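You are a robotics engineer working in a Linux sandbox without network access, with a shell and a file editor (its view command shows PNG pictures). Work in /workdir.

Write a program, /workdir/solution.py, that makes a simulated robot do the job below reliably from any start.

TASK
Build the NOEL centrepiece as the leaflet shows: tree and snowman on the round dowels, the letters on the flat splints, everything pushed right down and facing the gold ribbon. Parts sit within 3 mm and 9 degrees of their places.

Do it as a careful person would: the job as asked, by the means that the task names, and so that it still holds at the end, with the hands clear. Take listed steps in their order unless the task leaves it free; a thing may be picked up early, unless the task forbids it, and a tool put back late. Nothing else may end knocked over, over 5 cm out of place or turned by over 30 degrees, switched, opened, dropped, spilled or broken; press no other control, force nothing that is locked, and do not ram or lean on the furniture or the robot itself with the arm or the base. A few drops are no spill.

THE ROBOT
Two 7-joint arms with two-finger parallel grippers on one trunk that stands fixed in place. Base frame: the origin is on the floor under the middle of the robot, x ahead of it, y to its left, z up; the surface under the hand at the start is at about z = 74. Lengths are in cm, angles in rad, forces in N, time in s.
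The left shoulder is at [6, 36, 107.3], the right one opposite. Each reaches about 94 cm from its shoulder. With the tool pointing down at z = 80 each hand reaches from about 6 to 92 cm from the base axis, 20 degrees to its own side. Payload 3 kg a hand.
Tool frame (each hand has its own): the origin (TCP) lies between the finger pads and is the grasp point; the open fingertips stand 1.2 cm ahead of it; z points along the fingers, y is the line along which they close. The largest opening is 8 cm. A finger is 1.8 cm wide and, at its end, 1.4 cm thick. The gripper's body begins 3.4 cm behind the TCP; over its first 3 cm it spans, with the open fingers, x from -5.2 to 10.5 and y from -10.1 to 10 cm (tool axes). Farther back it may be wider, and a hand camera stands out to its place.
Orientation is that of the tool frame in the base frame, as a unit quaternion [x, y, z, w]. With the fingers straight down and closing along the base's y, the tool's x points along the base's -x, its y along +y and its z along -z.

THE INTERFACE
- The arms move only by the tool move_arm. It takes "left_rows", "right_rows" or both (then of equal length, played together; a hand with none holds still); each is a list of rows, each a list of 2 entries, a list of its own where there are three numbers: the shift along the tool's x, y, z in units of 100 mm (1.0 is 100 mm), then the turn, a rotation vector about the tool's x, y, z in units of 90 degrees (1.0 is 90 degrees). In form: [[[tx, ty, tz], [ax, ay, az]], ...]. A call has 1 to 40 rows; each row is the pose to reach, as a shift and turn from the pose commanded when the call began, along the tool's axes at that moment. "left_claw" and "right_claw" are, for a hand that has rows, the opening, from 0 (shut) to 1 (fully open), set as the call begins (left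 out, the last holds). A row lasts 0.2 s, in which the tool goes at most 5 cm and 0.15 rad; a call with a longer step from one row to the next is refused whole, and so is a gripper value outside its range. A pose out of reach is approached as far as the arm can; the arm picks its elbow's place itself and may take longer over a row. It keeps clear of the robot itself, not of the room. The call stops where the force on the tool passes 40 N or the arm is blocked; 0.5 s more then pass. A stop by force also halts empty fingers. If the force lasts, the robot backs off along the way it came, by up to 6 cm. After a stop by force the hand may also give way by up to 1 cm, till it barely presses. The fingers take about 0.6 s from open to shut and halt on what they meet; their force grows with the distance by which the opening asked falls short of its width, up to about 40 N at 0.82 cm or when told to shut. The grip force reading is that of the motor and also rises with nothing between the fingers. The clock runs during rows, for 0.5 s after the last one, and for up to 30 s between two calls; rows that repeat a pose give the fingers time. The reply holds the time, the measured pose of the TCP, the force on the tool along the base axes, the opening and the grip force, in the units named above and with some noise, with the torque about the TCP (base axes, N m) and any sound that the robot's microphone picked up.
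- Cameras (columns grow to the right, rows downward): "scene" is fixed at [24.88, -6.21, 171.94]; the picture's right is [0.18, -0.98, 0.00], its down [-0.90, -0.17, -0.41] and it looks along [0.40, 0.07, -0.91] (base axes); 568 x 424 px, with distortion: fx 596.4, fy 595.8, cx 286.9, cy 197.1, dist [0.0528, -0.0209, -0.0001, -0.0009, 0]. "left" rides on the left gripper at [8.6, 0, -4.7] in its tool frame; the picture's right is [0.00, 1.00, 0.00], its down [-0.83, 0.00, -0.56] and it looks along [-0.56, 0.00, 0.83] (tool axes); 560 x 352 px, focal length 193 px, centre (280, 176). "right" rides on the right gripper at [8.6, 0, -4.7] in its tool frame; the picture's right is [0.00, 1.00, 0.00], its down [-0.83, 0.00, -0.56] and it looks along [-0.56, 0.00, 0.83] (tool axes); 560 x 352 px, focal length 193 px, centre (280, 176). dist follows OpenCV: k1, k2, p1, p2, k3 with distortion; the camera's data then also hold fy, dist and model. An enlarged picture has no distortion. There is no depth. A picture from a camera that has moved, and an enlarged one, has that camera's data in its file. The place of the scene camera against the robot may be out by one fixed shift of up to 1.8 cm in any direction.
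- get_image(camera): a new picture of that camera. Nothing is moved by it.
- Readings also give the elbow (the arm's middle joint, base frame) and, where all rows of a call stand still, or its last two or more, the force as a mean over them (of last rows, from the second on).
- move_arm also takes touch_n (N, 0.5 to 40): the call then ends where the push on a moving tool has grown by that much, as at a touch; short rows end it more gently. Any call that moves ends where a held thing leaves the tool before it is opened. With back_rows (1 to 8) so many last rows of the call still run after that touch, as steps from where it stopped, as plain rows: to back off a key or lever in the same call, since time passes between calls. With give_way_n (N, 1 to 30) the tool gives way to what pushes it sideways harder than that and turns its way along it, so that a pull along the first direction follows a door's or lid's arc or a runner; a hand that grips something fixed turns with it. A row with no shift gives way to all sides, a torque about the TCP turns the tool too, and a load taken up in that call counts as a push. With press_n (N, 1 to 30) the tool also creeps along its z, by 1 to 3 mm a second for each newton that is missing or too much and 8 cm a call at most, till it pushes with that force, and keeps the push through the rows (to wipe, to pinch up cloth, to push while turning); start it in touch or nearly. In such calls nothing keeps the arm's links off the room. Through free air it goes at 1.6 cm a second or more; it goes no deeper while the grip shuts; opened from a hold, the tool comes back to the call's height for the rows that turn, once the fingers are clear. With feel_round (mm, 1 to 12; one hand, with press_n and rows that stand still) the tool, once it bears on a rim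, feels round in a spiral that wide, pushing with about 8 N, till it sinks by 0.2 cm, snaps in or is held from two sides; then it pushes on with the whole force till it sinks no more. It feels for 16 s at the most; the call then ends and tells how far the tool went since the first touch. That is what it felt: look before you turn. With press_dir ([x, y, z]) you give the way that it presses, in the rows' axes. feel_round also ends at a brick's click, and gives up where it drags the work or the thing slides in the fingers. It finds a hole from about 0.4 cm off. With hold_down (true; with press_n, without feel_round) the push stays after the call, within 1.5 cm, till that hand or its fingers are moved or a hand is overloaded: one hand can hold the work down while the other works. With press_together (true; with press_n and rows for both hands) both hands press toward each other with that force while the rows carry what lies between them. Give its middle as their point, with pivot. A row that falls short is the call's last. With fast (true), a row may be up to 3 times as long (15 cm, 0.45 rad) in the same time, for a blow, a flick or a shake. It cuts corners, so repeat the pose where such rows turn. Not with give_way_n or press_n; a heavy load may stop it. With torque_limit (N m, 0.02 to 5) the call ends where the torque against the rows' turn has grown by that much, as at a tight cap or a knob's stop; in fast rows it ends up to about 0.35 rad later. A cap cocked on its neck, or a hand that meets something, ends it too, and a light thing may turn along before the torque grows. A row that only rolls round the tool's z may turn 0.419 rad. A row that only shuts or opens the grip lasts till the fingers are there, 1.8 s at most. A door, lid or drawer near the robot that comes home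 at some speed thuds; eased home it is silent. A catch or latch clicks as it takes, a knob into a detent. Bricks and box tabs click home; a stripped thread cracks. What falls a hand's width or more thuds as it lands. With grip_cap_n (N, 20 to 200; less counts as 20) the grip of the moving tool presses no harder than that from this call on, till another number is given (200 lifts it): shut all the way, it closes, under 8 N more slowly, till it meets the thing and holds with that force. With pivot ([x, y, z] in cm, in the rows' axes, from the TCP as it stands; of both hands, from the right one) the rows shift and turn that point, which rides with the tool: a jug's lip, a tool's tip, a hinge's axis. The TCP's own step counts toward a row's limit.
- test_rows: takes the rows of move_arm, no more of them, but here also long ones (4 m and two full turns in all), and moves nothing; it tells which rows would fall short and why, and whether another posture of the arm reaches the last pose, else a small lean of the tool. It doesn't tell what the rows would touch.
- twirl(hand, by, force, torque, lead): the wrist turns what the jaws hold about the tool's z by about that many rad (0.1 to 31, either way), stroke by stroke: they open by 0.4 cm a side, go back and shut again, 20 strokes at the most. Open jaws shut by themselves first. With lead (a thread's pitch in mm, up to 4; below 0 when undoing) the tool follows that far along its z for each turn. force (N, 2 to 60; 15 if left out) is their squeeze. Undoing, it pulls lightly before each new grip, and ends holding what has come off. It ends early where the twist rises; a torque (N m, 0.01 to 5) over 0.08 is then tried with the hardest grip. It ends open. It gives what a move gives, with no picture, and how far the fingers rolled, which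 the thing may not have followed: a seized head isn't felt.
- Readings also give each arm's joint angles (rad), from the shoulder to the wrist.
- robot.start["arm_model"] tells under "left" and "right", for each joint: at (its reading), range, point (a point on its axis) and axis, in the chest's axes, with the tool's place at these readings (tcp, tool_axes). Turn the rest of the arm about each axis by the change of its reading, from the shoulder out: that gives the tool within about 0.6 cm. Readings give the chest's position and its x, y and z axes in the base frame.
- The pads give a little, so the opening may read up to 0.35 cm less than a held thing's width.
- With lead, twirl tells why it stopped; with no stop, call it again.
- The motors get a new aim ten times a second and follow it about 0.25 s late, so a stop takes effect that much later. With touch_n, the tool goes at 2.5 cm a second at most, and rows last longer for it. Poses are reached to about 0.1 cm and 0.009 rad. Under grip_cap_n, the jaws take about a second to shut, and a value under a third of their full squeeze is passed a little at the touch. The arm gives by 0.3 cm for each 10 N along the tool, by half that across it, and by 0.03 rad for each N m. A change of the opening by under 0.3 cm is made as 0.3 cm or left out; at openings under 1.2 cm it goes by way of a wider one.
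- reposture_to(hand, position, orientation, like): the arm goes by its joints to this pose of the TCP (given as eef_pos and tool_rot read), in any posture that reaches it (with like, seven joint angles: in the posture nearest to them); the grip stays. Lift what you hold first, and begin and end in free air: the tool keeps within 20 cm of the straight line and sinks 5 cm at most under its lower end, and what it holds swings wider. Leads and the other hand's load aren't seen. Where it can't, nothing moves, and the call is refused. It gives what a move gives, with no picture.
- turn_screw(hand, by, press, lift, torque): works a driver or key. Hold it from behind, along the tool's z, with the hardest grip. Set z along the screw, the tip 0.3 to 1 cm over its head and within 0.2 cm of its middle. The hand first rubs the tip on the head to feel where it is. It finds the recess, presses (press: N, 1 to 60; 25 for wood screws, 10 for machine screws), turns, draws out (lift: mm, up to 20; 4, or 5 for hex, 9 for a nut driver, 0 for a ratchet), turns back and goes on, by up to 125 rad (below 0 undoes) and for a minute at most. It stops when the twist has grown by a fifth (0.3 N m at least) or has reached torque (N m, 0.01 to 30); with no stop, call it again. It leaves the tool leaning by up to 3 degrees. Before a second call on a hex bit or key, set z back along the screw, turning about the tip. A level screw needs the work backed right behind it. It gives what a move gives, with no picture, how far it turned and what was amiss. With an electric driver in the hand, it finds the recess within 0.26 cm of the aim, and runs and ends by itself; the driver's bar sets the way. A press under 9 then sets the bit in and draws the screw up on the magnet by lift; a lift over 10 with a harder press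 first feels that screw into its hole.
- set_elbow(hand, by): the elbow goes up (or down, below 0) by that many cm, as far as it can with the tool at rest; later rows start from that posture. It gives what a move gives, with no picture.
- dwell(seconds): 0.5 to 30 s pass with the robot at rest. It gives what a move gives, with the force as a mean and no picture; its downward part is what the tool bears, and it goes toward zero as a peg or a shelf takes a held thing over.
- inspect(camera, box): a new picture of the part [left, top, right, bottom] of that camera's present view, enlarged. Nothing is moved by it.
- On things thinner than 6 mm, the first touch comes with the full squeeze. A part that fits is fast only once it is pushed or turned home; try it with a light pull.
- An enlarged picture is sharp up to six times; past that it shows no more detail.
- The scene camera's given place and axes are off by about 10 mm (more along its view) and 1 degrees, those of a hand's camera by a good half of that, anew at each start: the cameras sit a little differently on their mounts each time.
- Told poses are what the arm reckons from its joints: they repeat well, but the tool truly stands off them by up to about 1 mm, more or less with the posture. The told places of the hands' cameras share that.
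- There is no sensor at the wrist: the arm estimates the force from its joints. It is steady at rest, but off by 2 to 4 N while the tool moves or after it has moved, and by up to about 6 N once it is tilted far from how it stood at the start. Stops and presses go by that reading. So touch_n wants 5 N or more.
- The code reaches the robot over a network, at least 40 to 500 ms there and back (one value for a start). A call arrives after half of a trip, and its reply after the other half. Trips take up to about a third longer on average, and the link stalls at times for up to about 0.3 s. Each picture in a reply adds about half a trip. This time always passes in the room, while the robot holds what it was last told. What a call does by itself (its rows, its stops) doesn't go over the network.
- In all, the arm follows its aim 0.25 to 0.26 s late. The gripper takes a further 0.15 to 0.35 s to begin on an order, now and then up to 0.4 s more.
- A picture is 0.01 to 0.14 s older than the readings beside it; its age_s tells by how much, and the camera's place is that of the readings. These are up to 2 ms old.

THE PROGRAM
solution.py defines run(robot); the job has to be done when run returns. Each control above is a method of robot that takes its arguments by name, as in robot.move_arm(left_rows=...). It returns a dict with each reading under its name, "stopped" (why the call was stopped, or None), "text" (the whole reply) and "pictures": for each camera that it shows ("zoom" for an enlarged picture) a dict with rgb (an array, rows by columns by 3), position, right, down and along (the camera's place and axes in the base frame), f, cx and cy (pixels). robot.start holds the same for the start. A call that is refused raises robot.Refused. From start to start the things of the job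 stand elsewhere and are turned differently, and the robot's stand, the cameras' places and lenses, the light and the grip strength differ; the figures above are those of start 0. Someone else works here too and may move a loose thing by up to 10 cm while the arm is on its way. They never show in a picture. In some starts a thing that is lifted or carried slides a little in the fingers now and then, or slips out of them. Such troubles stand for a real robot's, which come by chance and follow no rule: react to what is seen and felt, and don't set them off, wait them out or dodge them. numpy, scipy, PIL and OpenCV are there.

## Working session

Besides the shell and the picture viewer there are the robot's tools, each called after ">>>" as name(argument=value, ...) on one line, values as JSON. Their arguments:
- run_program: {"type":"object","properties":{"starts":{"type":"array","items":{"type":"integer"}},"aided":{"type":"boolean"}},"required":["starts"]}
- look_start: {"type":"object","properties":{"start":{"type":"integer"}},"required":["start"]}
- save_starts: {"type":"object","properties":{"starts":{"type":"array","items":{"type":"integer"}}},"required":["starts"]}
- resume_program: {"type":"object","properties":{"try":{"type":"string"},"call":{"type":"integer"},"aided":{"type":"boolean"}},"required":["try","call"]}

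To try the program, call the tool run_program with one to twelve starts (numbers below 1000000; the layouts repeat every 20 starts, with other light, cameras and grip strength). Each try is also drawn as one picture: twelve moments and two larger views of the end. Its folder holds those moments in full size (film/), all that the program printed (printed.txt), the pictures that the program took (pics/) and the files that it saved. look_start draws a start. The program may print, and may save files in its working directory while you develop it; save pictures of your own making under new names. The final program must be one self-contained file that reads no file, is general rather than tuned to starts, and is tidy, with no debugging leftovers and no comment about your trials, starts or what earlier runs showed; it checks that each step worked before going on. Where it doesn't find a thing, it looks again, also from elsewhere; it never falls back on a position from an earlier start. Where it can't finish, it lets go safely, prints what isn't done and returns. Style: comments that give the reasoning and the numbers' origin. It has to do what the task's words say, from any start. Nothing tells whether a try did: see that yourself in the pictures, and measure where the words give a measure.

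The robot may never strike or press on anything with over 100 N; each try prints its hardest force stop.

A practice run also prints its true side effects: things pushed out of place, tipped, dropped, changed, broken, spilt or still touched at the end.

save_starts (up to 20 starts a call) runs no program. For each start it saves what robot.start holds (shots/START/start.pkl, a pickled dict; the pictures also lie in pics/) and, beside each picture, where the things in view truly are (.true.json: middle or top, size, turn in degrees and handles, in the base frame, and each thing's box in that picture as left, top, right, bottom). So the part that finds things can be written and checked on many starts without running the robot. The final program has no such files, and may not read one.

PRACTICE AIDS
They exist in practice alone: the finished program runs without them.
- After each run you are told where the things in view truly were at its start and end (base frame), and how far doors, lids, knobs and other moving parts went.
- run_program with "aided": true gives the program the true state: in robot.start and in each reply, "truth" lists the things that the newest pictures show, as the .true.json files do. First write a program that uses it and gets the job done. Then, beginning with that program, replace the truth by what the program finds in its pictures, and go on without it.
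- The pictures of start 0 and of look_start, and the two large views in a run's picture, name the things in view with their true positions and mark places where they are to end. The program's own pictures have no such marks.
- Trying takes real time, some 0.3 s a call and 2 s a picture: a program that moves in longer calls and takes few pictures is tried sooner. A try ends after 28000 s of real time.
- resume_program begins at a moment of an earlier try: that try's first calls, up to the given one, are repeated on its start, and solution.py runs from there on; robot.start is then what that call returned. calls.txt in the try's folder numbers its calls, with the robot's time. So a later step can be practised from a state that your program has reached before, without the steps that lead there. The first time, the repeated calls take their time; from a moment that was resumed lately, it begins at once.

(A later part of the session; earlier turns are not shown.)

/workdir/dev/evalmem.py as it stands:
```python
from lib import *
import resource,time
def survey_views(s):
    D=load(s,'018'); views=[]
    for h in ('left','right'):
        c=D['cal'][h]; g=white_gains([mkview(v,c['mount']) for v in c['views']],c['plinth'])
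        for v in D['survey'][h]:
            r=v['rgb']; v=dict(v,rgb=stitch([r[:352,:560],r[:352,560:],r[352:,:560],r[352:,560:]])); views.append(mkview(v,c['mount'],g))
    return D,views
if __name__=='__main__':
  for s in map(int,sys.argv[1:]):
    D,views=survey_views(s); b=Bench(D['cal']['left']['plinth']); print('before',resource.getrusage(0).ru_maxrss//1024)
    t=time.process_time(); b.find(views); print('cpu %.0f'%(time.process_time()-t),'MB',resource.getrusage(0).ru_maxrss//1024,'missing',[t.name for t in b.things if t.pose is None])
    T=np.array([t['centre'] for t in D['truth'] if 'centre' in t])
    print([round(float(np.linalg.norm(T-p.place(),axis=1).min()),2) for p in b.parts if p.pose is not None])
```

```bash
cd /workdir/dev; cat src/b_shape.py src/c_view.py
```

```text
# ---------------------------------------------------------------- shapes

# Each paint is a box in log(red / green), log(blue / green) and brightness (the plinth's top is 1).
PAINTS = {
    "red": ((0.6, -0.5, 0.08), (9, 0.6, 9)),
    "green": ((-9, -9, 0.08), (-0.4, -0.2, 9)),
    "gold": ((0.0, -9, 0.12), (0.6, -0.5, 9)),
    "orange": ((0.35, -9, 0.3), (1.2, -0.2, 9)),
    "wood": ((0.05, -0.9, 0.12), (0.5, -0.15, 9)),
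    "cream": ((0.0, -0.4, 0.4), (0.2, -0.08, 9)),
    "white": ((-0.12, -0.2, 0.35), (0.14, 0.12, 9)),
    "black": ((-0.12, -0.2, 0), (0.25, 0.12, 0.36)),
    "dark": ((-9, -9, 0), (9, 9, 0.55)),
}
PAINT_BOXES = np.array(list(PAINTS.values()), np.float32)


def box(low, high):
    return np.array(list(itertools.product(*zip(low, high))), float)


def lathe(profile, facets=32):
    """Corner points of a solid turned about z, from its (radius, height) pairs."""
    angles = np.arange(facets) * 2 * np.pi / facets
    return np.array([(r * np.cos(a), r * np.sin(a), z) for r, z in profile for a in angles])


def prism(outline, thickness):
    """Corner points of a plate that faces -x, from its outline as a reader sees it (right, up)."""
    return np.array([(x, -u, z) for u, z in outline for x in (-thickness / 2, thickness / 2)])


class Convex:
    def __init__(self, corners):
        self.hull = ConvexHull(corners)
        self.corners = self.hull.points[self.hull.vertices]
        planes = np.unique(self.hull.equations.round(5), axis=0)
        self.normals, self.offsets = planes[:, :3], planes[:, 3]
        self.middle = self.corners.mean(0)
        self.radius = np.linalg.norm(corners - self.middle, axis=1).max()

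    def distance(self, points):
        """How far points lie outside, below 0 for those inside; a little short round corners."""
        return (points @ self.normals.T + self.offsets).max(-1)

    def hides(self, eye, points):
        """Which points have this piece between themselves and the eye."""
        rays = points - eye
        hidden = np.sum(np.cross(rays, self.middle - eye) ** 2, 1) < self.radius ** 2 * np.sum(rays ** 2, 1)
        if hidden.any():
            slope = rays[hidden] @ self.normals.T + 1e-12
            crossing = -(self.normals @ eye + self.offsets) / slope
            enter = np.where(slope < 0, crossing, 0).max(1, initial=0)
            hidden[hidden] = enter < np.where(slope > 0, crossing, 1).min(1, initial=1)
        return hidden

    def edges(self, spacing):
        """Rows of (point, tangent, one face's normal, the other's, length) along the edges."""
        hull, rows = self.hull, []
        for face, corner in np.argwhere(hull.neighbors > np.arange(len(hull.neighbors))[:, None]):
            first, second = hull.equations[[face, hull.neighbors[face, corner]], :3]
            if first @ second < 0.99999:
                a, b = hull.points[np.delete(hull.simplices[face], corner)]
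                length = np.linalg.norm(b - a)
                count = max(round(length / spacing), 1)
                rows += [(*(a + s * (b - a)), *((b - a) / length), *first, *second, length / count)
                         for s in (np.arange(count) + 0.5) / count]
        return np.array(rows)

    def skin(self, spacing):
        """Points all over the surface."""
        points = [self.corners]
        for a, b, c in self.hull.points[self.hull.simplices]:
            count = int(np.ceil(max(np.linalg.norm([b - a, c - a, c - b], axis=1)) / spacing * 1.5))
            steps = np.array([(i, j) for i in range(count + 1) for j in range(count + 1 - i)]) / count
            points.append(a + steps @ (b - a, c - a))
        points = np.vstack(points)
        return points[np.unique(np.round(points / spacing * 1.3), axis=0, return_index=True)[1]]


class Shape:
    """A union of painted convex pieces, with sample points on the edges that a camera can see.
    Marks are painted circles on it: (paint, middle, normal, radius). Bands are painted round its
    z axis: (paint, radius, low, high)."""

    def __init__(self, pieces, marks=(), bands=(), spacing=0.2):
        self.paint, self.marks = pieces[0][0], marks
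        self.pieces = [Convex(corners) for _, corners in pieces]
        self.corners = np.vstack([piece.corners for piece in self.pieces])
        self.middle = (self.corners.min(0) + self.corners.max(0)) / 2
        self.radius = np.linalg.norm(self.corners - self.middle, axis=1).max()
        self.skin = np.vstack([piece.skin(2 * spacing) for piece in self.pieces])
        self.core = np.vstack([(piece.corners + piece.middle) / 2 for piece in self.pieces])
        rows, paints = [], []
        for (paint, _), piece in zip(pieces, self.pieces):
            edges = piece.edges(spacing)
            # An edge that lies on an earlier piece is there already, or is none. Nor is there
            # one where a later piece carries on from either face.
            for other in self.pieces[:len(rows)]:
                edges = edges[other.distance(edges[:, :3]) > 1e-3]
            for other in self.pieces[len(rows) + 1:]:
                for a, b in ((6, 9), (9, 6)):
                    probe = edges[:, :3] + 0.02 * edges[:, a:a + 3] - 0.005 * edges[:, b:b + 3]
                    edges = edges[other.distance(probe) > 0]
            rows.append(np.c_[edges, edges[:, 6:9] + edges[:, 9:12], np.zeros(len(edges))])
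            paints += [paint] * len(edges)
        for paint, middle, normal, radius in marks:
            for out in lathe([(1, 0)], 12) @ turn(swing(EZ, normal)).T:
                rows.append([[*(middle + radius * out), *np.cross(normal, out), *normal, *normal, 0.2, *out, 1]])
                paints.append(paint)
        for paint, radius, *heights in bands:
            for (z, way), out in itertools.product(zip(heights, (-EZ, EZ)), lathe([(1, 0)])):
                rows.append([[*(radius * out + EZ * z), *np.cross(EZ, out), *out, *out, 0.4, *way, 1]])
                paints.append(paint)
        rows = np.vstack(rows)
        self.points, self.tangents, self.first, self.second = np.split(rows[:, :12], 4, 1)
        self.lengths, self.outward, self.marked = rows[:, 12], rows[:, 13:16], rows[:, 16] > 0
        self.paints = np.array([list(PAINTS).index(paint) for paint in paints])
        self.sharp = np.sum(self.first * self.second, 1) < np.cos(0.6)
        # Sight is tested just off the surface; a hole's rim lies under its chamfer.
        self.lifted = self.points + np.where(self.marked[:, None], 0.2, 0.015) * (self.first + self.second) / 2

    def set_on(self, spot, axes):
        """The pose with these axes that has its middle over a spot and its lowest corner level with it."""
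        return pose(spot - (*(axes @ self.middle)[:2], (self.corners @ axes[2]).min()), axes)

    def distance(self, points):
        return np.min([piece.distance(points) for piece in self.pieces], 0)

    def holds(self, points):
        """Whether any of the points lies well inside: a quarter of the way to a piece's middle."""
        return any(piece.distance(points).min() < piece.distance(piece.middle) / 4 for piece in self.pieces)

    def hides(self, eye, points):
        return np.any([piece.hides(eye, points) for piece in self.pieces], 0)

    def visible(self, eye):
        """The samples that show as edges from the eye, and which of them are creases, not outline."""
        rays = eye - self.points
        rays /= np.linalg.norm(rays, axis=1)[:, None]
        first, second = np.sum(rays * self.first, 1), np.sum(rays * self.second, 1)
        crease = (first > 0.1) & (second > 0.1) & self.sharp
        shown = np.where(self.marked, first > 0.4, crease | (first * second < 0))
        index = np.flatnonzero(shown & (np.abs(np.sum(rays * self.tangents, 1)) < 0.93))
        index = index[~self.hides(eye, self.lifted[index])]
        return index, crease[index]
# ---------------------------------------------------------------- pictures


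class View:
    """A hand camera's picture with the camera's pose."""

    def __init__(self, data, arm):
        told = pose(data["position"], np.array([data["right"], data["down"], data["along"]]).T)
        self.tool = squared(told @ inverse(MOUNT))
        self.camera = self.tool @ arm.mount
        self.f, self.middle = data["f"], np.array([data["cx"], data["cy"]])
        self.rgb = data["rgb"]
        self.height, self.width = self.rgb.shape[:2]
        self.opening, self.load, self.gains = arm.width, arm.load, arm.gains
        self.maps = {}  # of one paint at a time, as they are big

    def project(self, points):
        seen = (np.asarray(points) - self.camera[:3, 3]) @ self.camera[:3, :3]
        return self.f * seen[..., :2] / np.maximum(seen[..., 2:], 0.5) + self.middle

    def scale(self, points):
        """Pixels per cm at points."""
        return self.f / np.maximum((points - self.camera[:3, 3]) @ self.camera[:3, 2], 0.5)

    def inside(self, pixels, border=1):
        return ((pixels >= border) & (pixels <= (self.width - 1 - border, self.height - 1 - border))).all(-1)

    def cut(self, pixels, margin):
        """The part of this view round some pixels, and its corner in the whole."""
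        low, high = (np.clip(bound, 0, (self.width - 1, self.height - 1)).astype(int)
                     for bound in (pixels.min(0) - margin, pixels.max(0) + margin))
        part = copy.copy(self)
        part.rgb, part.middle = self.rgb[low[1]:high[1] + 1, low[0]:high[0] + 1], self.middle - low
        part.height, part.width = part.rgb.shape[:2]
        return part, low

    def colours(self, blur):
        """The picture with the plinth's white as (1, 1, 1), blurred by that many pixels."""
        return cv2.GaussianBlur(cv2.transform(np.float32(self.rgb), np.diag(self.gains)), (0, 0), max(blur, 0.7))

    def paint_maps(self, paint):
        """Where the paint shows, and where its edges run for each of eight directions of their
        normals. These are smeared by 3 pixels, about a cell of the search."""
        if paint not in self.maps:
            colours = self.colours(1)
            painted = likeness(colours, list(PAINTS).index(paint))
            dx, dy = (cv2.Sobel(colours, -1, *order, scale=0.25) for order in ((1, 0), (0, 1)))
            xx, xy, yy = (dx * dx).sum(2), (dx * dy).sum(2), (dy * dy).sum(2)
            contrast = np.sqrt(xx + yy) / (colours.max(2) + 0.15)
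            strength = contrast / (contrast + 0.06) * (contrast > 0.025) * cv2.dilate(painted, np.ones((5, 5)))
            direction = np.arctan2(2 * xy, xx - yy)  # twice the normal's angle
            edges = (strength * np.maximum(np.cos(direction - k * np.pi / 4), 0) ** 2 for k in range(8))
            edges = [cv2.blur(cv2.dilate(np.uint8(255 * edge), np.ones((5, 5))), (7, 7)) for edge in edges]
            self.maps = {paint: (np.uint8(255 * painted), np.array(edges))}
        return self.maps[paint]

    def nearest(self, points):
        """Row and column indexes of the pixels that show the points."""
        pixels = (self.project(points) + 0.5).astype(np.int32)
        return np.clip(pixels[..., 1], 0, self.height - 1), np.clip(pixels[..., 0], 0, self.width - 1)


def sample(image, pixels):
    """Bilinear lookup of an array of pixel places."""
    flat = np.asarray(pixels, np.float32).reshape(-1, 2)
    padded = np.pad(flat, ((0, -len(flat) % 1024), (0, 0))).reshape(-1, 1024, 2)
    values = cv2.remap(image, padded, None, cv2.INTER_LINEAR, borderMode=cv2.BORDER_REPLICATE)
    return values.reshape(-1, *image.shape[2:])[:len(flat)].reshape(*pixels.shape[:-1], *image.shape[2:])


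def stitch(quarters):
    """One picture from four. Each has its own exposure, so they are evened out at the seams."""
    def beside(left, right):
        ratio = np.median((right[:, 0].sum(1) + 1) / (left[:, -1].sum(1) + 1)) ** 0.5
        return np.hstack([left * ratio, right / ratio]).astype(np.float32)

    upper, lower = (beside(*pair).swapaxes(0, 1) for pair in np.float32(quarters).reshape(2, 2, *quarters[0].shape))
    whole = beside(upper, lower).swapaxes(0, 1)
    return np.ascontiguousarray(whole.clip(0, 255).round(), np.uint8)


def likeness(colours, paints):
    """From 0 to 1, how well colours fit paints (indexes into PAINTS)."""
    logs = np.log(colours + 0.03)
    traits = np.stack([logs[..., 0] - logs[..., 1], logs[..., 2] - logs[..., 1], colours.max(-1)], -1)
    margin = np.minimum(traits - PAINT_BOXES[paints, 0], PAINT_BOXES[paints, 1] - traits)
    return np.clip(1 + margin / np.float32((0.15, 0.15, 0.1)), 0, 1).prod(-1)


# ---------------------------------------------------------------- fitting a shape to pictures


def outline(shape, placed, view, others=()):
    """The edge samples of a shape that a view shows: their indexes, which are creases, their
    places, pixels and outward normals in the picture. Others are (shape, pose) pairs that may hide it."""
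    eye = view.camera[:3, 3]
    index, crease = shape.visible(apply(np.linalg.inv(placed), eye))
    points = apply(placed, shape.points[index])
    pixels = view.project(points)
    keep = view.inside(pixels, 4)
    middle = apply(placed, shape.middle) - eye
    for other, where in others:
        apart = np.linalg.norm(np.cross(unit(middle), apply(where, other.middle) - eye))
        if apart < shape.radius + other.radius:
            back = inverse(where)
            keep &= ~other.hides(apply(back, eye), apply(back @ placed, shape.lifted[index]))
    index, crease, points, pixels = index[keep], crease[keep], points[keep], pixels[keep]
    along = view.project(points + 0.01 * shape.tangents[index] @ placed[:3, :3].T) - pixels
    normals = along[:, ::-1] * (1, -1) / np.maximum(np.linalg.norm(along, axis=1), 1e-9)[:, None]
    out = view.project(points + 0.01 * shape.outward[index] @ placed[:3, :3].T) - pixels
    return index, crease, points, pixels, normals * np.where(np.sum(out * normals, 1) < 0, -1, 1)[:, None]


def find_edges(view, pixels, normals, paints, crease, reach):
    """For each sample, the offset in pixels to the best edge within reach (pixels) along its
    normal that has the sample's paint on its inner side, and how sure that edge is (0 to 1)."""
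    step = max(reach / 8, 0.75)
    count = max(int(np.ceil(reach / step)), 3)
    lines = pixels[:, None] + normals[:, None] * step * np.arange(-count - 4, count + 5)[:, None]
    aside = (normals[:, ::-1] * (1, -1))[:, None] * 1.5 * step
    part, corner = view.cut(pixels, (count + 9) * step)
    strips = sample(part.colours(0.8 * step), np.stack([lines - aside, lines, lines + aside]) - corner)
    colours = strips.mean(0)
    fits = likeness(colours, paints[:, None])
    slope = np.linalg.norm(colours[:, 4:-2] - colours[:, 2:-4], axis=2)
    before, peak, after = slope[:, :-2], slope[:, 1:-1], slope[:, 2:]
    inner, outer = np.maximum(fits[:, :-8], fits[:, 2:-6]), fits[:, 8:]
    grain = 1.3 * np.percentile(np.linalg.norm(strips[0] - strips[2], axis=2), 25)  # along an edge, little else changes
    contrast = np.maximum(peak - grain, 0) / (colours[:, 4:-4].max(2) + 0.15)
    sure = np.clip((contrast - 0.005) / 0.035, 0, 1) * inner * ((peak >= before) & (peak > after))
    sure *= np.where(crease[:, None], outer, 1)
    places = np.arange(-count, count + 1)
    merit = sure * np.minimum(contrast, 0.3) ** 0.5 * np.where(crease[:, None], 1, 1 - 0.6 * outer)
    best = np.argmax(merit * np.exp(-(places / count) ** 2), 1)
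    before, peak, after, sure = (a[np.arange(len(best)), best] for a in (before, peak, after, sure))
    fraction = np.clip(0.5 * (after - before) / np.maximum(2 * peak - before - after, 1e-6), -0.5, 0.5)
    return (places[best] + fraction) * step, sure


def squashed(view, factor):
    """Foam in the grip shows scaled along the closing line: that map of space."""
    return view.tool @ np.diag([1, factor, 1, 1]) @ inverse(view.tool)


def fit(shape, guess, views, others=(), reaches=(0.4, 0.25, 0.12, 0.08), spread=(1, 1, 1, 0.5, 0.5, 0.5),
        axes=np.eye(3), pivot=None, squash=(1, 1e-4), slack=0.06):
    """Moves a shape from a guessed pose until its edges lie on those in the views, searching
    within each of the reaches (cm) in turn. The guess is trusted to the spread: shifts of the pivot
    along, and turns about, the axes. Squash is the guess and spread of a held part's scaling.
    Each view may be out of place by the slack, as the arm's error changes with its posture.
    Returns the pose, the share of the edges that were found (0 to 1), and their length in cm."""
    pivot = shape.middle if pivot is None else pivot
    spread = np.r_[spread, squash[1], [slack] * 3 * len(views)]
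    basis = linalg.block_diag(axes, axes, np.eye(len(spread) - 6)) * spread
    total, placed = np.zeros(len(spread)), guess  # the total is in spreads
    for reach in (*reaches, None):
        rows, misses, weights, found, seen = [], [], [], 0, 0
        centre, changes = apply(placed, pivot), basis @ total
        for view, column in zip(views, itertools.count(7, 3)):
            warp = pose(changes[column:column + 3]) @ squashed(view, squash[0] + changes[6])
            index, crease, points, pixels, normals = outline(shape, warp @ placed, view, [*others, *in_the_way(view, shape)])
            if len(index) < 4:
                continue
            scale = view.scale(points)
            offsets, sure = find_edges(view, pixels, normals, shape.paints[index], crease,
                                       (reach or 0.08) * np.median(scale))
            # The direction in space in which a sample has to move to cross its edge fastest.
            across = np.c_[normals, -np.sum(normals * (pixels - view.middle), 1) / view.f] @ view.camera[:3, :3].T
            pulled, closing, plain = across @ warp[:3, :3], view.tool[:3, 1], apply(placed, shape.points[index])
            rows.append(np.zeros((len(index), len(spread))))
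            rows[-1][:, :6] = np.c_[pulled, np.cross(plain - centre, pulled)]
            rows[-1][:, 6] = (across @ closing) * ((plain - view.tool[:3, 3]) @ closing)
            rows[-1][:, column:column + 3] = across
            misses.append(offsets / scale)
            lengths = shape.lengths[index] * np.where(crease, 0.5, 1)
            # An edge is good to 0.2 mm and half a pixel; each cm of it counts as one measurement.
            noise = np.hypot(0.02, 0.5 / scale)
            weights.append(np.c_[sure * lengths / noise ** 2, np.hypot(1.5 * noise, 0.3 * (reach or 0))])
            found += np.sum(sure * lengths * np.exp(-(misses[-1] / noise / 2.2) ** 2))
            seen += lengths.sum()
        if not rows:
            return guess, 0, 0
        if reach is None:
            return squared(placed), found / seen, seen
        rows, misses, (weights, widths) = np.vstack(rows) @ basis, np.concatenate(misses), np.vstack(weights).T
        step = np.zeros(len(spread))
        for widening in (3, 2, 1.3, 1, 1):
            robust = weights / (1 + ((misses - rows @ step) / (widening * widths)) ** 2) ** 2
            step = np.linalg.solve(rows.T * robust @ rows + np.eye(len(step)), rows.T * robust @ misses - total)
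        total += step
        change = basis @ step
        placed = pose(centre + change[:3], turn(change[3:6])) @ pose(-centre) @ placed
```

```bash
cd /workdir/dev; cat src/c_wsearch.py; cat hook_log.py lg.sh lib.py stat_ins.py hook_drop.py
```

```text
# ---------------------------------------------------------------- searching for a shape


def best_views(views, point, count=5):
    """The views that show a point largest."""
    return sorted((v for v in views if v.inside(v.project(point), 15) and v.scale(point) < v.f / 6),
                  key=lambda v: -v.scale(point))[:count]


def turns_about_z(axes, count, span=2 * np.pi):
    return [turn(EZ * span * k / count) @ axes for k in range(count)]


def spiral(count):
    """Directions spread evenly from straight up to straight down, a golden angle apart."""
    heights, bearings = np.linspace(1, -1, count), 2.4 * np.arange(count)
    return np.c_[np.sqrt(1 - heights ** 2)[:, None] * np.c_[np.cos(bearings), np.sin(bearings)], heights]


def resting_sides(shape):
    """The normals of those sides of a shape's hull that have its weight over them."""
    hull, weight = Convex(shape.corners), shape.skin.mean(0)
    feet = weight - hull.normals * (hull.normals @ weight + hull.offsets)[:, None]
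    return hull.normals[hull.distance(feet) < 1e-3]


def stances_on(downs, shape, symmetry):
    """The axes of a shape with any of these directions down, in turns that move its ends by 7 mm."""
    kept, stances = [], []
    for down in downs:
        if all(axes @ down @ other < 0.98 for other in kept for axes in turns_about_z(np.eye(3), symmetry)):
            kept.append(down)
            count = 1 if symmetry > 2 and abs(down[2]) > 0.99 else round(9 * shape.radius)
            stances += turns_about_z(turn(swing(down, -EZ)), count)
    return stances


def painted_cells(paint, cells, views, cell, known):
    """Those ground cells near which most views agree that something of this paint stands, besides the known things."""
    standing = np.zeros(len(cells), bool)
    for height in (0.3, 1.0, 2.0):
        points, votes, seeing = cells + EZ * height, 0, 0
        for view in views:
            sees = view.inside(view.project(points))
            votes = votes + sees * view.paint_maps(paint)[0][view.nearest(points)] / 255
            seeing = seeing + sees
        index = np.flatnonzero((votes > 0.55 * seeing) & (votes > 1.2))
        for shape, placed in known:
            if shape.paint == paint:
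                index = index[shape.distance(apply(inverse(placed), points[index])) > 0.25]
        standing[index] = True
    near = KDTree(cells[standing]).query(cells, distance_upper_bound=5 * cell)[0] if standing.any() else np.inf
    return cells[np.isfinite(near) & np.ones(len(cells), bool)]


def search(shape, stances, cells, views, count=6, tile=6.0):
    """The poses, among the stances (axes) set down on the cells, whose outlines lie best on
    edges of the shape's paint. Within a tile the outline is taken to be the same."""
    found = []
    tiles = np.unique(cells[:, :2] // tile, axis=0, return_inverse=True)[1].ravel()
    for group in (cells[tiles == k] for k in np.unique(tiles)):
        centre = group.mean(0)
        chosen = best_views(views, centre + EZ)
        for axes in stances if len(chosen) > 1 else ():
            placed = shape.set_on(centre, axes)
            body = apply(placed, 0.8 * shape.skin[::max(len(shape.skin) // 12, 1)] + 0.2 * shape.middle)
            scores = []
            for view in chosen:
                index, _, points, _, normals = outline(shape, placed, view)
                keep = np.flatnonzero(shape.paints[index] == list(PAINTS).index(shape.paint))
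                if len(keep) > 10:
                    keep = keep[np.linspace(0, len(keep) - 1, 48).astype(int)]
                    painted, edges = view.paint_maps(shape.paint)
                    directions = np.round(np.arctan2(normals[keep, 1], normals[keep, 0]) * 8 / np.pi).astype(int) % 8
                    shifts = (group - centre)[:, None]
                    scores.append(edges[(directions, *view.nearest(points[keep] + shifts))].mean(1)
                                  * (0.3 + painted[view.nearest(body + shifts)].mean(1) / 255))
            if len(scores) > 1:
                score = np.sum(scores, 0) / (len(scores) + 0.3)
                found.append((score.max(), shifted(placed, group[score.argmax()] - centre)))
    kept = []
    for _, placed in sorted(found, key=lambda entry: -entry[0]):
        if all(np.linalg.norm(apply(placed, shape.middle) - apply(other, shape.middle)) > 0.8
               or gap(placed, other)[1] > 0.7 for other in kept):
            kept.append(placed)
            if len(kept) == count:
                break
    return kept


def best_turn(shape, placed, views, others=()):
    """A ball's outline says nothing of its turn, and most letters look the same upside down. Of the turns
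    that keep the outline, this is the one that puts bores, slots, beads and nose on spots of their paints."""
    if shape.paint == "white":
        pivot, spins = shape.pieces[0].middle, np.array(turns_about_z(np.eye(3), 48))
        choices = [axes for up in spiral(300) for axes in turn(swing(EZ, up)) @ spins]
    else:
        pivot = shape.middle
        choices = [placed[:3, :3] @ flip for flip in map(turn, np.pi * np.eye(3))
                   if shape.distance((shape.corners - pivot) @ flip + pivot).max() < 0.1]
    choices = np.array([placed[:3, :3], *choices])
    spots = [(paint, middle, normal, 0.35) for paint, middle, normal, _ in shape.marks]
    spots += [("orange", shape.pieces[1].middle, -EX, -0.2)] if shape is HEAD else []
    centre, score = apply(placed, pivot), 0.15 * len(views) * (choices[:, 2, 2] > 0.995)  # most often it stands
    for view in views:
        scale, eye = view.scale(centre), view.camera[:3, 3]
        front = centre + shape.radius * unit(eye - centre)
        if any(other.hides(apply(inverse(where), eye), apply(inverse(where), front[None]))[0] for other, where in others):
            continue
        view = view.cut(view.project(centre[None]), 6 * scale)[0]
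        fine, coarse = view.colours(0.05 * scale), view.colours(0.4 * scale)
        contrast = np.clip(np.linalg.norm(fine - coarse, axis=2) / (coarse.max(2) + 0.1) / 0.3 - 0.2, 0, 1)
        contrast *= fine.min(2) < coarse.min(2)
        for paint, middle, normal, facing in spots:
            shown = cv2.GaussianBlur(likeness(fine, list(PAINTS).index(paint)) * contrast, (0, 0), 0.15 * scale)
            sees = choices @ normal @ unit(eye - centre) > facing
            score = score + sees * (np.minimum(2 * shown[view.nearest(centre + choices @ (middle - pivot))], 1) - 0.15)
    return pose(centre, choices[score.argmax()]) @ pose(-pivot)
# ---- dev hook: logging
import pickle, time, os, traceback
np.set_printoptions(precision=2,suppress=True,linewidth=200)
LOG=open('log.txt','w'); ST=dict(t=0,calls=0,n=0,truth=[]); FITS=[]; RT={}
def log(*a): print('%4d %5.0f'%(ST['calls'],ST['t']),*a,file=LOG,flush=True)
class Spy:
    def __init__(s,r): s.r=r; s.start=r.start; s.Refused=r.Refused
    def __getattr__(s,k):
        f=getattr(s.r,k)
        def g(**kw):
            ST['calls']+=1
            t0=time.time(); r=f(**kw); e=RT.setdefault(k,[0,0]); e[0]+=1; e[1]+=time.time()-t0
            ST['t']=r.get('time_s',ST['t'])
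            if r.get('truth'): ST['truth']=r['truth']
            if k=='move_arm':
                n='left' if 'left_rows' in kw else 'right'
                tail=[l for l in r['text'].split('\n') if 'heard' in l or 'sound' in l]
                if r['stopped'] or tail: log('   STOP',(r['stopped'] or '').split(';')[0][11:],tail,r[n+'_eef_pos'],r[n+'_contact_force'])
            if k=='test_rows' and 'short' in r['text']: log('   test',r['text'][:5],r['text'].split('(',1)[-1][:110])
            return r
        return g
def draw(shape,placed,view,others=(),warp=np.eye(4)):
    img=np.ascontiguousarray(np.uint8(np.clip(view.rgb,0,255)))
    index,crease,points,pixels,normals=outline(shape,warp@placed,view,[*others,*in_the_way(view,shape)])
    if len(index)<2: return img
    off,sure=find_edges(view,pixels,normals,shape.paints[index],crease,0.08*np.median(view.scale(points)))
    for p,s in zip(pixels,sure):
        cv2.circle(img,tuple(int(round(x)) for x in p*16),24,(0,255,255) if s>0.5 else (255,0,255),-1,cv2.LINE_AA,4)
    return img
_bfit=Bench.fit
def bfit(self,thing,guess,views,**o):
    r=_bfit(self,thing,guess,views,**o); del FITS[:-150]; FITS.append((thing,guess,views,o,r,self.solids(thing,self.leaflet)[1:])); return r
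Bench.fit=bfit
def dump(tag,thing):
    F=[f for f in FITS if f[0] is thing]
    if not F: return ''
    thing,guess,views,o,(X,sc,seen),others=max(F,key=lambda f:f[4][1]); ST['n']+=1
    name='%03d_%s_%s'%(ST['n'],tag,thing.name[4:].replace("'s ",'_').replace(' ','_'))
    os.makedirs('ov',exist_ok=True)
    if views: cv2.imwrite('ov/'+name+'.jpg',np.hstack([draw(thing.shape,X,v,others,squashed(v,o.get('squash',(1,))[0])) for v in views[:2]])[...,::-1])
    pickle.dump(dict(guess=guess,X=X,o=o,thing=thing.name,others=[(t.name,t.pose) for t in JOB[0].bench.things if t.pose is not None and t is not thing],frame=JOB[0].bench.frame,
        views=[dict(tool=v.tool,camera=v.camera,f=v.f,middle=v.middle,jpg=cv2.imencode('.png',np.uint8(np.clip(v.rgb,0,255)))[1],opening=v.opening,gains=v.gains,load=v.load and (v.load.part.name,v.load.pose)) for v in views]),open('ov/'+name+'.pkl','wb'))
    d=apply(X,thing.shape.middle)-apply(guess,thing.shape.middle)
    return '[%d] sc %.2f seen %.0f d %s r %s n%d'%(ST['n'],sc,seen,d,np.degrees(rotvec_of(X@inverse(guess))).round(1),len(F))
def wrapm(cls,name,after=None,before=None):
    f=getattr(cls,name)
    def g(self,*a,**k):
        if before: before(self,*a,**k)
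        try: r=f(self,*a,**k)
        except Mishap as e:
            if after: after(self,'MISHAP',*a,**k)
            log('  MISHAP',name,e); raise
        if after: after(self,r,*a,**k)
        return r
    setattr(cls,name,g)
def pl(s,r,poses,**o):
    if r and 'short' in r: log('   play',r,'miss %.2f %.3f'%gap(poses[-1],s.measured),'trim',s.trim[:3,3])
wrapm(Arm,'play',pl)
def clear(*a,**k): FITS.clear()
def say(p):
    g=p.grip.tool; y,l=yaw_and_lean(p.goal@g); y0,l0=yaw_and_lean(p.start@g)
    return f"{p.part.name} {p.arm.name} cost {p.cost:.2f} w {p.grip.width:.1f} open {p.opening:.1f} at {(g[:3,3]+.3*g[:3,2]).round(1)} from {p.part.place().round(1)} yaw {np.degrees(y0):.0f} to {p.goal[:3,3].round(1)} yaw {np.degrees(y):.0f} lean {np.degrees(l[:2]).round()} rise {p.rise:.2f}"
def ih(s,r,arm,*a):
    if not isinstance(r,str): LAST['held']=r
    rel='' if isinstance(r,str) else 'rel %s %s'%(((r@arm.load.grip.tool)@pose(EZ*.3))[:3,3]-EZ*.3,np.degrees(rotvec_of(r@arm.load.grip.tool)).round(1))
    log('   hand w',arm.width,'N',arm.squeeze,rel,dump('hand',arm.load.part).split(' d ')[0],'n',len(FITS),'z %.2f'%arm.measured[2,3],'F',arm.force)
wrapm(Job,'in_hand',ih,clear)
wrapm(Job,'sight',lambda s,r,arm,part,h: log('   sight',r if isinstance(r,str) else r-apply(s.bench.frame,part.seat+EZ*part.depth),dump('peg',part.peg) if part.peg else ''),clear)
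wrapm(Job,'examine',lambda s,r,part: log('  examine',part.name,'' if part.pose is None else (apply(inverse(s.bench.frame),part.place())-part.seat-part.shape.middle,'yaw %.1f tilt %.1f'%(np.degrees(yaw_of(part.pose)),np.degrees(tilt_of(part.pose)))),dump('exam',part).split(' d ')[0]),clear)
wrapm(Job,'pick',None,lambda s,p: log('PICK',say(p),'q',p.arm.joints))
LAST={}
wrapm(Job,'sink',lambda s,r,arm,e,t,w: log('   sink',w,r,'' if isinstance(r,str) else 'foot %s'%((arm.measured@LAST['held']-e)[:3,3])))
wrapm(Job,'adjust',None,lambda s,p: log('ADJUST',say(p)))
wrapm(Job,'let_go',None,lambda s,arm,pl: log('   let go w',arm.width,arm.squeeze,'F',arm.force,'foot',(arm.measured@LAST.get('held',np.eye(4))-pl)[:3,3]))
wrapm(Arm,'close',lambda s,r,o: log('   close %.2f'%o,r,s.width,s.squeeze))
wrapm(Arm,'untwist',lambda s,r,g: log('   untwist',s.name,s.joints))
wrapm(Job,'next_step',lambda s,r,p: time.process_time()-LAST['c']>8 and log('   planned in %.0f'%(time.process_time()-LAST['c'])),lambda s,p: LAST.update(c=time.process_time()))
wrapm(Job,'pick'); wrapm(Job,'insert'); wrapm(Job,'set_down')
wrapm(Job,'calibrate',lambda s,r,arm,p: log('calib',arm.name,r if r is None or isinstance(r,str) else r[:3,3]))
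wrapm(Job,'put_away',None,lambda s,a: log('PUT AWAY'))
def rf(s,r,thing,views,close=True):
    if close or not r: log('   refit',thing.name,r,dump('refit',thing))
wrapm(Bench,'refit',rf,clear)
def fnd(s,r,views):
    log('find: missing',[t.name for t in s.things if t.pose is None],'found',[(t.name,t.place().round(1).tolist(),round(np.degrees(tilt_of(t.pose)))) for t in ST['miss'] if t.pose is not None] if len(ST['miss'])<6 else '','cpu %.0f'%(time.process_time()-ST['c']))
    if len(ST['miss'])<6 or any(t.pose is None for t in s.things):
        ST['n']+=1; os.makedirs('ov',exist_ok=True)
        pickle.dump(dict(missing=[t.name for t in ST['miss']],poses=[t.pose for t in s.things],done=[p.done for p in s.parts],frame=s.frame,views=[dict(tool=v.tool,camera=v.camera,f=v.f,middle=v.middle,jpg=cv2.imencode('.jpg',np.uint8(np.clip(v.rgb,0,255)),[1,97])[1],opening=v.opening,gains=v.gains,load=None) for v in views]),open('ov/%03d_find.pkl'%ST['n'],'wb'))
    FITS.clear()
def fnd0(s,views): ST['miss']=[t for t in s.things if t.pose is None]; ST['c']=time.process_time()
wrapm(Bench,'find',fnd,fnd0)
def checkpoint(s,part):
    if part.steps>1: return
    pickle.dump(dict(frame=s.bench.frame,poses=[t.pose for t in s.bench.things],done=[p.done for p in s.bench.parts],arms=[(a.mount,a.gains,a.trim,a.aim) for a in s.arms],call=ST['calls']),open('state_%02d.pkl'%s.bench.parts.index(part),'wb'))
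    log('== BUILD',s.bench.parts.index(part),part.name)
wrapm(Job,'step',None,checkpoint)
wrapm(Job,'study',lambda s,r,part: log('  study',part.name,'' if part.pose is None else (part.place().round(1),'up',part.pose[:3,2],'yaw %.0f'%np.degrees(yaw_of(part.pose))),dump('study',part)),clear)
def pres(s,r,g):
    if not isinstance(r,str): log('PRESENT',say(r[0]._replace(start=r[0].goal)),'giver z',g.measured[:3,2],'taker z',r[1][:3,2],'q',g.joints)
wrapm(Job,'present',pres); wrapm(Job,'hand_over'); wrapm(Job,'withdraw',None,lambda s,a: log('   withdraw',a.name,[(b.width,b.squeeze,b.force) for b in s.arms]))
JOB=[]
def run(robot):
    job=Job(Spy(robot)); JOB.append(job); t0=time.time()
    if robot.start['time_s']>1:
        S=pickle.load(open(open('/workdir/dev/resume.txt').read().strip(),'rb'))
        ST['calls']=S['call']
        def prepare():
            job.bench=Bench(S['frame'])
            for t,p in zip(job.bench.things,S['poses']): t.pose=p
            for t,d in zip(job.bench.parts,S['done']): t.done=d
            for a,v in zip(job.arms,S['arms']): a.mount,a.gains,a.trim,a.aim=v; a.read(robot.start)
        job.prepare=prepare
    job.work()
    import resource; log('END cpu %.0f real %.0f MB %d'%(time.process_time(),time.time()-t0,resource.getrusage(0).ru_maxrss//1024),{k:(v[0],round(v[1])) for k,v in RT.items()})
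#!/bin/bash
# compact log view: lg.sh RUN from to
grep -v "   test" /workdir/runs/$1/log.txt | awk -v a=${2:-0} -v b=${3:-99999} '$1>=a && $1<=b {$2=""; print}' | grep -v "refit.*True" | sed 's/ seen [0-9]* / /; s/ F \[.*//; s/ q \[.*//; s/ \+/ /g; s/\[ /[/g' | cut -c1-180
import sys,glob,pickle
G={}
for f in sorted(glob.glob('/workdir/dev/src/*.py')): exec(compile(open(f).read(),f,'exec'),globals())
np.set_printoptions(precision=3,suppress=True,linewidth=200)
class FakeArm:
    def __init__(s,mount,width=8,gains=None): s.mount=mount; s.width=width; s.load=None; s.gains=np.ones(3) if gains is None else gains
def mkview(d,mount,gains=None):
    cam=d['tool']@MOUNT
    return View(dict(position=cam[:3,3],right=cam[:3,0],down=cam[:3,1],along=cam[:3,2],f=d['f'],cx=d['middle'][0],cy=d['middle'][1],rgb=d['rgb']),FakeArm(mount,d['opening'],gains))
STARTS=(0,2,4,7,10,11,15,19)
def load(s,r='012'): return pickle.load(open(f'/workdir/runs/{r}_start{s}/survey.pkl','rb'))
KIT={p.name:p for p in kit()}
def view_of(d):
    rgb=cv2.imdecode(d['jpg'],1)
    v=View.__new__(View); v.tool,v.camera,v.f,v.middle,v.rgb,v.opening,v.gains=d['tool'],d['camera'],d['f'],d['middle'],rgb,d['opening'],d['gains']
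    v.height,v.width=rgb.shape[:2]; v.maps={}
    v.load=d['load'] and Load(KIT[d['load'][0]],None,d['load'][1])
    return v
def ov(f):
    d=pickle.load(open(f,'rb')); b=Bench(d['frame']); T={t.name:t for t in b.things}
    if 'others' in d:
        for n,p in d['others']: T[n].pose=p
        d['part']=T[d['thing']]
    else:
        for t,p in zip(b.things,d['poses']): t.pose=p
        for t,p in zip(b.parts,d['done']): t.done=p
    d['views']=[view_of(v) for v in d['views']]; d['bench']=b; d['T']=T
    return d
def draw(shape,placed,view,others=(),warp=np.eye(4),img=None):
    if img is None: img=np.ascontiguousarray(np.uint8(np.clip(view.rgb,0,255)))
    index,crease,points,pixels,normals=outline(shape,warp@placed,view,[*others,*in_the_way(view,shape)])
    if len(index)<2: return img
    off,sure=find_edges(view,pixels,normals,shape.paints[index],crease,0.08*np.median(view.scale(points)))
    for p,s in zip(pixels,sure):
        cv2.circle(img,tuple(int(round(x)) for x in p*16),24,(0,255,255) if s>0.5 else (255,0,255),-1,cv2.LINE_AA,4)
    return img
def sheet(ims,cols,out='/tmp/m.png',scale=1):
    H=max(i.shape[0] for i in ims); W=max(i.shape[1] for i in ims)
    ims=[np.pad(i,((0,H-i.shape[0]),(0,W-i.shape[1]),(0,0))) for i in ims]
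    ims+=[ims[0]*0]*(-len(ims)%cols)
    m=np.vstack([np.hstack(ims[k:k+cols]) for k in range(0,len(ims),cols)])
    cv2.imwrite(out,cv2.resize(m,None,fx=scale,fy=scale,interpolation=cv2.INTER_AREA)[...,::-1])
import re,sys,glob
pat=sys.argv[1]
for f in sorted(sum((glob.glob(f'/workdir/runs/{r}_*/log.txt') for r in sys.argv[2:]),[])):
    cur=None; last=None
    for l in open(f):
        m=re.search(r'PICK (.*?) (left|right) cost (\S+) w (\S+) .*? at (\[.*?\]).* lean (\[.*?\])',l)
        if m:
            if cur: print(cur)
            cur=f"{f.split('start')[1].split('/')[0]:>3} {m[1][4:]:6s} {m[2][0]} w{m[4]} {m[5]} {m[6]}".replace('  ',' ') if re.search(pat,m[1]) else None; continue
        if not cur: continue
        m=re.search(r'hand w (\S+) N (\S+)',l)
        if m: prev=last; last=f'{m[1]}/{m[2]}'
        m=re.search(r'sink (\S+) (\S+) foot (\[.*\])',l)
        if m: cur+=(f' | {prev}' if m[1]=='0.55' else '')+f" >{last} {m[2][0]}{re.sub(' +',' ',m[3])}"
        m=re.search(r'MISHAP (insert|pick) (.*)',l)
        if m: cur+=' !!'+m[2][:30]
    if cur: print(cur)
# ---- dev hook: lets go of parts on their way, once each, to practise the recovery
DROPPED=set(); RNG=np.random.default_rng(int(os.getcwd().split('start')[-1]))
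DROP=[int(k) for k in open('/workdir/dev/drop.txt').read().split()]
_insert=Job.insert
def insert(self,plan):
    k=self.bench.parts.index(plan.part); arm=plan.arm
    if k in DROP and k not in DROPPED:
        DROPPED.add(k)
        way=self.over(arm,shifted(plan.goal@inverse(arm.load.pose),EZ*(plan.part.depth+4)))
        path=arm.between(arm.aim,way,2.0); n=max(int(len(path)*RNG.uniform(.2,.8)),1)
        arm.move(*path[:n])
        arm.play(path[n:n+3] or path[-1:],**{arm.name+'_claw':1.0}); arm.wait(); arm.wait()
        log('DROPPED at',arm.measured[:3,3])
        raise Mishap('test drop')
    return _insert(self,plan)
Job.insert=insert
```

```bash
cd /workdir/dev; grep -n "BUILD 13\|MISHAP" ../runs/039_start36/log.txt | head -12; ./lg.sh 039_start36 | sed -n '/BUILD 13/,$p' | head -50; ls ../runs/039_start36/ ../runs/039_start36/film
```

```text
246: 908  1299 == BUILD 13 the L's splint
254: 927  1332    sight MISHAP 
255: 927  1332   MISHAP sight stopped in row 17 (left hand): the held thing left the tool; the commanded pose is now the measured one
256: 927  1332   MISHAP insert stopped in row 17 (left hand): the held thing left the tool; the commanded pose is now the measured one
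257: 927  1332   MISHAP step stopped in row 17 (left hand): the held thing left the tool; the commanded pose is now the measured one
260: 971  1394   MISHAP next_step there is no room for a grip
261: 971  1394   MISHAP step there is no room for a grip
263: 985  1420   MISHAP next_step there is no room for a grip
264: 985  1420   MISHAP step there is no room for a grip
266: 999  1445   MISHAP next_step there is no room for a grip
267: 999  1445   MISHAP step there is no room for a grip
269:1013  1471   MISHAP next_step there is no room for a grip
908 == BUILD 13 the L's splint
909 PICK the L's splint left cost 2.25 w 0.8 open 2.2 at [0. 0. 3.] from [44.3 26.8 76.3] yaw -180 to [47.2 -14.1 75.5] yaw -0 lean [-0. -24.] rise 0.48
918 close 0.00 True 0.74 22.1
919 hand w 0.74 N 22.1 rel [-0.01 -0. -0.1 ] [0. 0. 0.] [148] sc 0.90 n 1 z 77.97
922 hand w 0.74 N 21.7 rel [0.02 0.03 -0.12] [0.1 1.2 -0.2] [149] sc 0.96 n 1 z 80.94
924 STOP row 17 (left hand): the held thing left the tool ['heard: thud'] [45.71, 9.43, 87.49] [-1.5, 0.7, 3.1]
927 sight MISHAP
927 MISHAP sight stopped in row 17 (left hand): the held thing left the tool; the commanded pose is now the measured one
927 MISHAP insert stopped in row 17 (left hand): the held thing left the tool; the commanded pose is now the measured one
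927 MISHAP step stopped in row 17 (left hand): the held thing left the tool; the commanded pose is now the measured one
959 find: missing [] found [("the L's splint", [45.5, 26.6, 75.1], 88)] cpu 3
971 study the L's splint (array([45.5, 26.5, 75.2]), 'up', array([0., 1., 0.]), 'yaw -180') [151] sc 0.79 d [-0.02 -0.07 0.09] r [-1.4 -1. 0. ] n1
971 MISHAP next_step there is no room for a grip
971 MISHAP step there is no room for a grip
985 study the L's splint (array([45.5, 26.5, 75.2]), 'up', array([0., -1., 0.]), 'yaw 0') [152] sc 0.79 d [-0.03 -0. -0.01] r [-0.3 -0.5 0.2] n1
985 MISHAP next_step there is no room for a grip
985 MISHAP step there is no room for a grip
999 study the L's splint (array([45.5, 26.5, 75.2]), 'up', array([0. , -1. , 0.01]), 'yaw 1') [153] sc 0.82 d [-0.01 -0. -0.01] r [-0.1 -1. 0.1] n1
999 MISHAP next_step there is no room for a grip
999 MISHAP step there is no room for a grip
1013 study the L's splint (array([45.5, 26.5, 75.2]), 'up', array([0., -1., 0.]), 'yaw 0') [154] sc 0.80 d [0.01 0.01 -0.02] r [0. 0.7 -0.1] n1
1013 MISHAP next_step there is no room for a grip
1013 MISHAP step there is no room for a grip
1027 study the L's splint (array([45.5, 26.5, 75.2]), 'up', array([0. , -1. , 0.01]), 'yaw 1') [155] sc 0.83 d [0.01 -0.02 0.01] r [-0.1 -0.9 0.2] n1
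1027 MISHAP next_step there is no room for a grip
1027 MISHAP step there is no room for a grip
1041 study the L's splint (array([45.5, 26.5, 75.2]), 'up', array([0., -1., 0.]), 'yaw 1') [156] sc 0.78 d [0. 0.01 0.02] r [0.2 0.4 -0.1] n1
1041 MISHAP next_step there is no room for a grip
1041 MISHAP step there is no room for a grip
1055 study the L's splint (array([45.5, 26.5, 75.2]), 'up', array([-0., 1., 0.]), 'yaw -180') [157] sc 0.81 d [-0.02 0.01 -0.02] r [0.1 0.8 -0.1] n1
1055 MISHAP next_step there is no room for a grip
1055 MISHAP step there is no room for a grip
1069 study the L's splint (array([45.5, 26.5, 75.2]), 'up', array([0., -1., 0.]), 'yaw 1') [158] sc 0.82 d [0.02 -0.02 0.01] r [-0.2 -1. 0.1] n1
1069 MISHAP next_step there is no room for a grip
1069 MISHAP step there is no room for a grip
1083 study the L's splint (array([45.5, 26.5, 75.2]), 'up', array([-0., 1., 0.]), 'yaw 180') [159] sc 0.79 d [-0.02 0.03 -0.02] r [0.1 0.7 -0.1] n1
1083 MISHAP next_step there is no room for a grip
1083 MISHAP step there is no room for a grip
1097 study the L's splint (array([45.5, 26.5, 75.2]), 'up', array([0., 1., 0.]), 'yaw 180') [160] sc 0.79 d [-0. -0.01 0.01] r [0. 0.3 -0.1] n1
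1097 MISHAP next_step there is no room for a grip
1097 MISHAP step there is no room for a grip
1111 study the L's splint (array([45.5, 26.5, 75.2]), 'up', array([-0., -1., 0.]), 'yaw -1') [161] sc 0.80 d [-0.01 0. 0.01] r [-0. 0.8 -0. ] n1
1111 MISHAP next_step there is no room for a grip
1111 MISHAP step there is no room for a grip
1125 study the L's splint (array([45.5, 26.5, 75.2]), 'up', array([0., -1., 0.]), 'yaw -0') [162] sc 0.81 d [0.04 -0.03 0.03] r [-0.2 -0.4 0.2] n1
1125 MISHAP next_step there is no room for a grip
1125 MISHAP step there is no room for a grip
1139 study the L's splint (array([45.5, 26.5, 75.3]), 'up', array([0. , -1. , 0.01]), 'yaw 1') [163] sc 0.80 d [0.01 0.01 0.02] r [-0.3 -0.8 0.1] n1
1139 MISHAP next_step there is no room for a grip
1139 MISHAP step there is no room for a grip
../runs/039_start36/:
calls.txt
film
film.png
log.txt
ov
pics
printed.txt
solution.py
state_00.pkl
state_01.pkl
state_02.pkl
state_03.pkl
state_04.pkl
state_05.pkl
state_06.pkl
state_07.pkl
state_08.pkl
state_09.pkl
state_10.pkl
state_11.pkl
state_12.pkl
state_13.pkl

../runs/039_start36/film:
00_0s.png
01_52s.png
02_100s.png
03_167s.png
04_261s.png
05_404s.png
06_618s.png
07_802s.png
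08_990s.png
09_1157s.png
10_1432s.png
11_1710s.png
```

```bash
cd /workdir/dev; cat evalrelay.py; cat evalfind.py; cat mont.py
```

```text
from lib import *
import time,os
from evalmem import survey_views
class R:
    start={n+k:v for n in('left','right') for k,v in (('_tool_rot',[0,1,0,0]),('_eef_pos',[50,0,100]),('_contact_force',[0,0,0]),('_gripper_width',8),('_grasp_force',0),('_joint angles',[0]*7))}
arms=[]; arms+=[Arm(R,'left',arms),Arm(R,'right',arms)]
def bench_of(s):
    f=f'/tmp/bench_{s}.pkl'
    if not os.path.exists(f):
        D,views=survey_views(s); b=Bench(D['cal']['left']['plinth']); b.find(views)
        print('missing',[t.name for t in b.things if t.pose is None])
        pickle.dump((b.frame,[t.pose for t in b.things]),open(f,'wb'))
    fr,ps=pickle.load(open(f,'rb')); b=Bench(fr)
    for t,p in zip(b.things,ps): t.pose=p
    return b
def say(p):
    g=p.grip.tool
    return f"{p.arm.name[0]} c {p.cost:.1f} w {p.grip.width:.1f} at {(g[:3,3]+.3*g[:3,2]).round(1)}"
def lean(t): return round(np.degrees(np.arccos(np.clip(-t[2,2],-1,1))))
if __name__=='__main__':
    b=bench_of(int(sys.argv[1])); rng=np.random.default_rng(int(sys.argv[1])); only=sys.argv[2:]
    for k,part in enumerate(b.parts):
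        if not only or str(k) in only:
          sh=part.shape
          downs=list(resting_sides(sh)) if not part.ball else [EX,EY,-EX,EZ,unit((1,0,1)),unit((0,1,1)),unit((1,1,-1)),unit((-1,1,0)),unit((-1,.5,.4)),unit((-1,.5,-.3))]
          kept=[]
          for d in downs:
            if d[2]<-0.9 or any(ax@d@o>0.95 for o in kept for ax in turns_about_z(np.eye(3),part.symmetry)): continue
            kept.append(d)
            spot=Planner(b,arms,part).free_spots()[0]
            ax=turn(EZ*rng.uniform(0,6.28))@turn(swing(d,-EZ)); m=ax@sh.middle
            part.pose=b.settled(part,pose(spot-(*m[:2],(sh.corners@ax[2]).min()),ax))
            t0=time.process_time(); P=Planner(b,arms,part); D=P.to_seat(part.pose); t1=time.process_time()
            r=next(P.relays(),None); t2=time.process_time()
            s=''
            if r:
                c,mine,tp=P.meetings(r.arm,r.grip,inverse(r.grip.tool))[0]
                s=f"RELAY {say(r)} lean {lean(r.start@r.grip.tool)} -> {say(tp)} meet {c:.1f} leans {lean(mine)},{lean(mine@inverse(r.grip.tool)@tp.grip.tool)} seat {lean(tp.goal@tp.grip.tool)}"
            if not r and not D:
                g=P.grasps(part.pose,part.grips+part.spares); L=[(f[0],s2[0]) for sp in P.free_spots(1) for goal in P.stood_on(sp) for f in [P.plans(g,[goal])] if f for s2 in [P.to_seat(goal)] if s2]
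                s='NO RELAY; grasps %d detour %s'%(len(g),sorted((round(float(p.cost),1),round(float(q.cost),1)) for p,q in L)[:3])+' %.0fs'%(time.process_time()-t2)
            print(f"{part.name[4:]:15s} down {d.round(1)}",f"DIRECT {D[0].cost:.1f}" if D else '-',s or 'NO RELAY','%.0f+%.0fs'%(t1-t0,t2-t1),flush=True)
        part.pose=b.seat(part); part.done=True
# re-runs find on saved find pkls
from lib import *
import time
for f in sys.argv[1:]:
    d=ov(f); b=d['bench']
    old={t.name:t.pose for t in b.things}
    for n in d['missing']:
        t=d['T'][n]; t.last_place=t.place() if t.pose is not None else np.mean([v.tool[:3,3] for v in d['views']],0); t.pose=None
    known=[t for t in b.things if t.pose is not None]
    t0=time.process_time(); b.find(d['views'])
    print(f[-32:],'cpu %.0f'%(time.process_time()-t0),'lost',[t.name for t in known if t.pose is None or gap(t.pose,old[t.name])[0]>.2])
    for n in d['missing']:
        t=d['T'][n]
        if t.pose is None: print('   ',n,'NOT FOUND',old[n] is None)
        else: print('   ',n,t.place().round(1),'up',t.pose[:3,2].round(2),'score %.2f'%b.refined(t,t.pose,best_views(d['views'],t.place()))[1],'was',old[n] is not None and apply(old[n],t.shape.middle).round(1))
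import sys
from PIL import Image, ImageDraw
def mont(files,out,cols=2,scale=1.0,rot=False,label=True):
    ims=[Image.open(f).convert('RGB') for f in files]
    W=max(i.width for i in ims); H=max(i.height for i in ims)
    W=int(W*scale);H=int(H*scale)
    rows=(len(ims)+cols-1)//cols
    m=Image.new('RGB',(W*cols,H*rows))
    for k,i in enumerate(ims):
        if rot: i=i.rotate(180)
        i=i.resize((int(i.width*scale),int(i.height*scale)),Image.LANCZOS)
        if label: ImageDraw.Draw(i).text((3,3),files[k].split('/')[-1][:-4],fill=(255,255,0))
        m.paste(i,((k%cols)*W,(k//cols)*H))
    m.save(out)
if __name__=='__main__':
    a=sys.argv[1:]; cols=2; scale=1.0; rot=False; out='/tmp/m.png'
    while a[0].startswith('-'):
        o=a.pop(0)
        if o=='-c': cols=int(a.pop(0))
        if o=='-s': scale=float(a.pop(0))
        if o=='-r': rot=True
        if o=='-o': out=a.pop(0)
    mont(a,out,cols,scale,rot)
```

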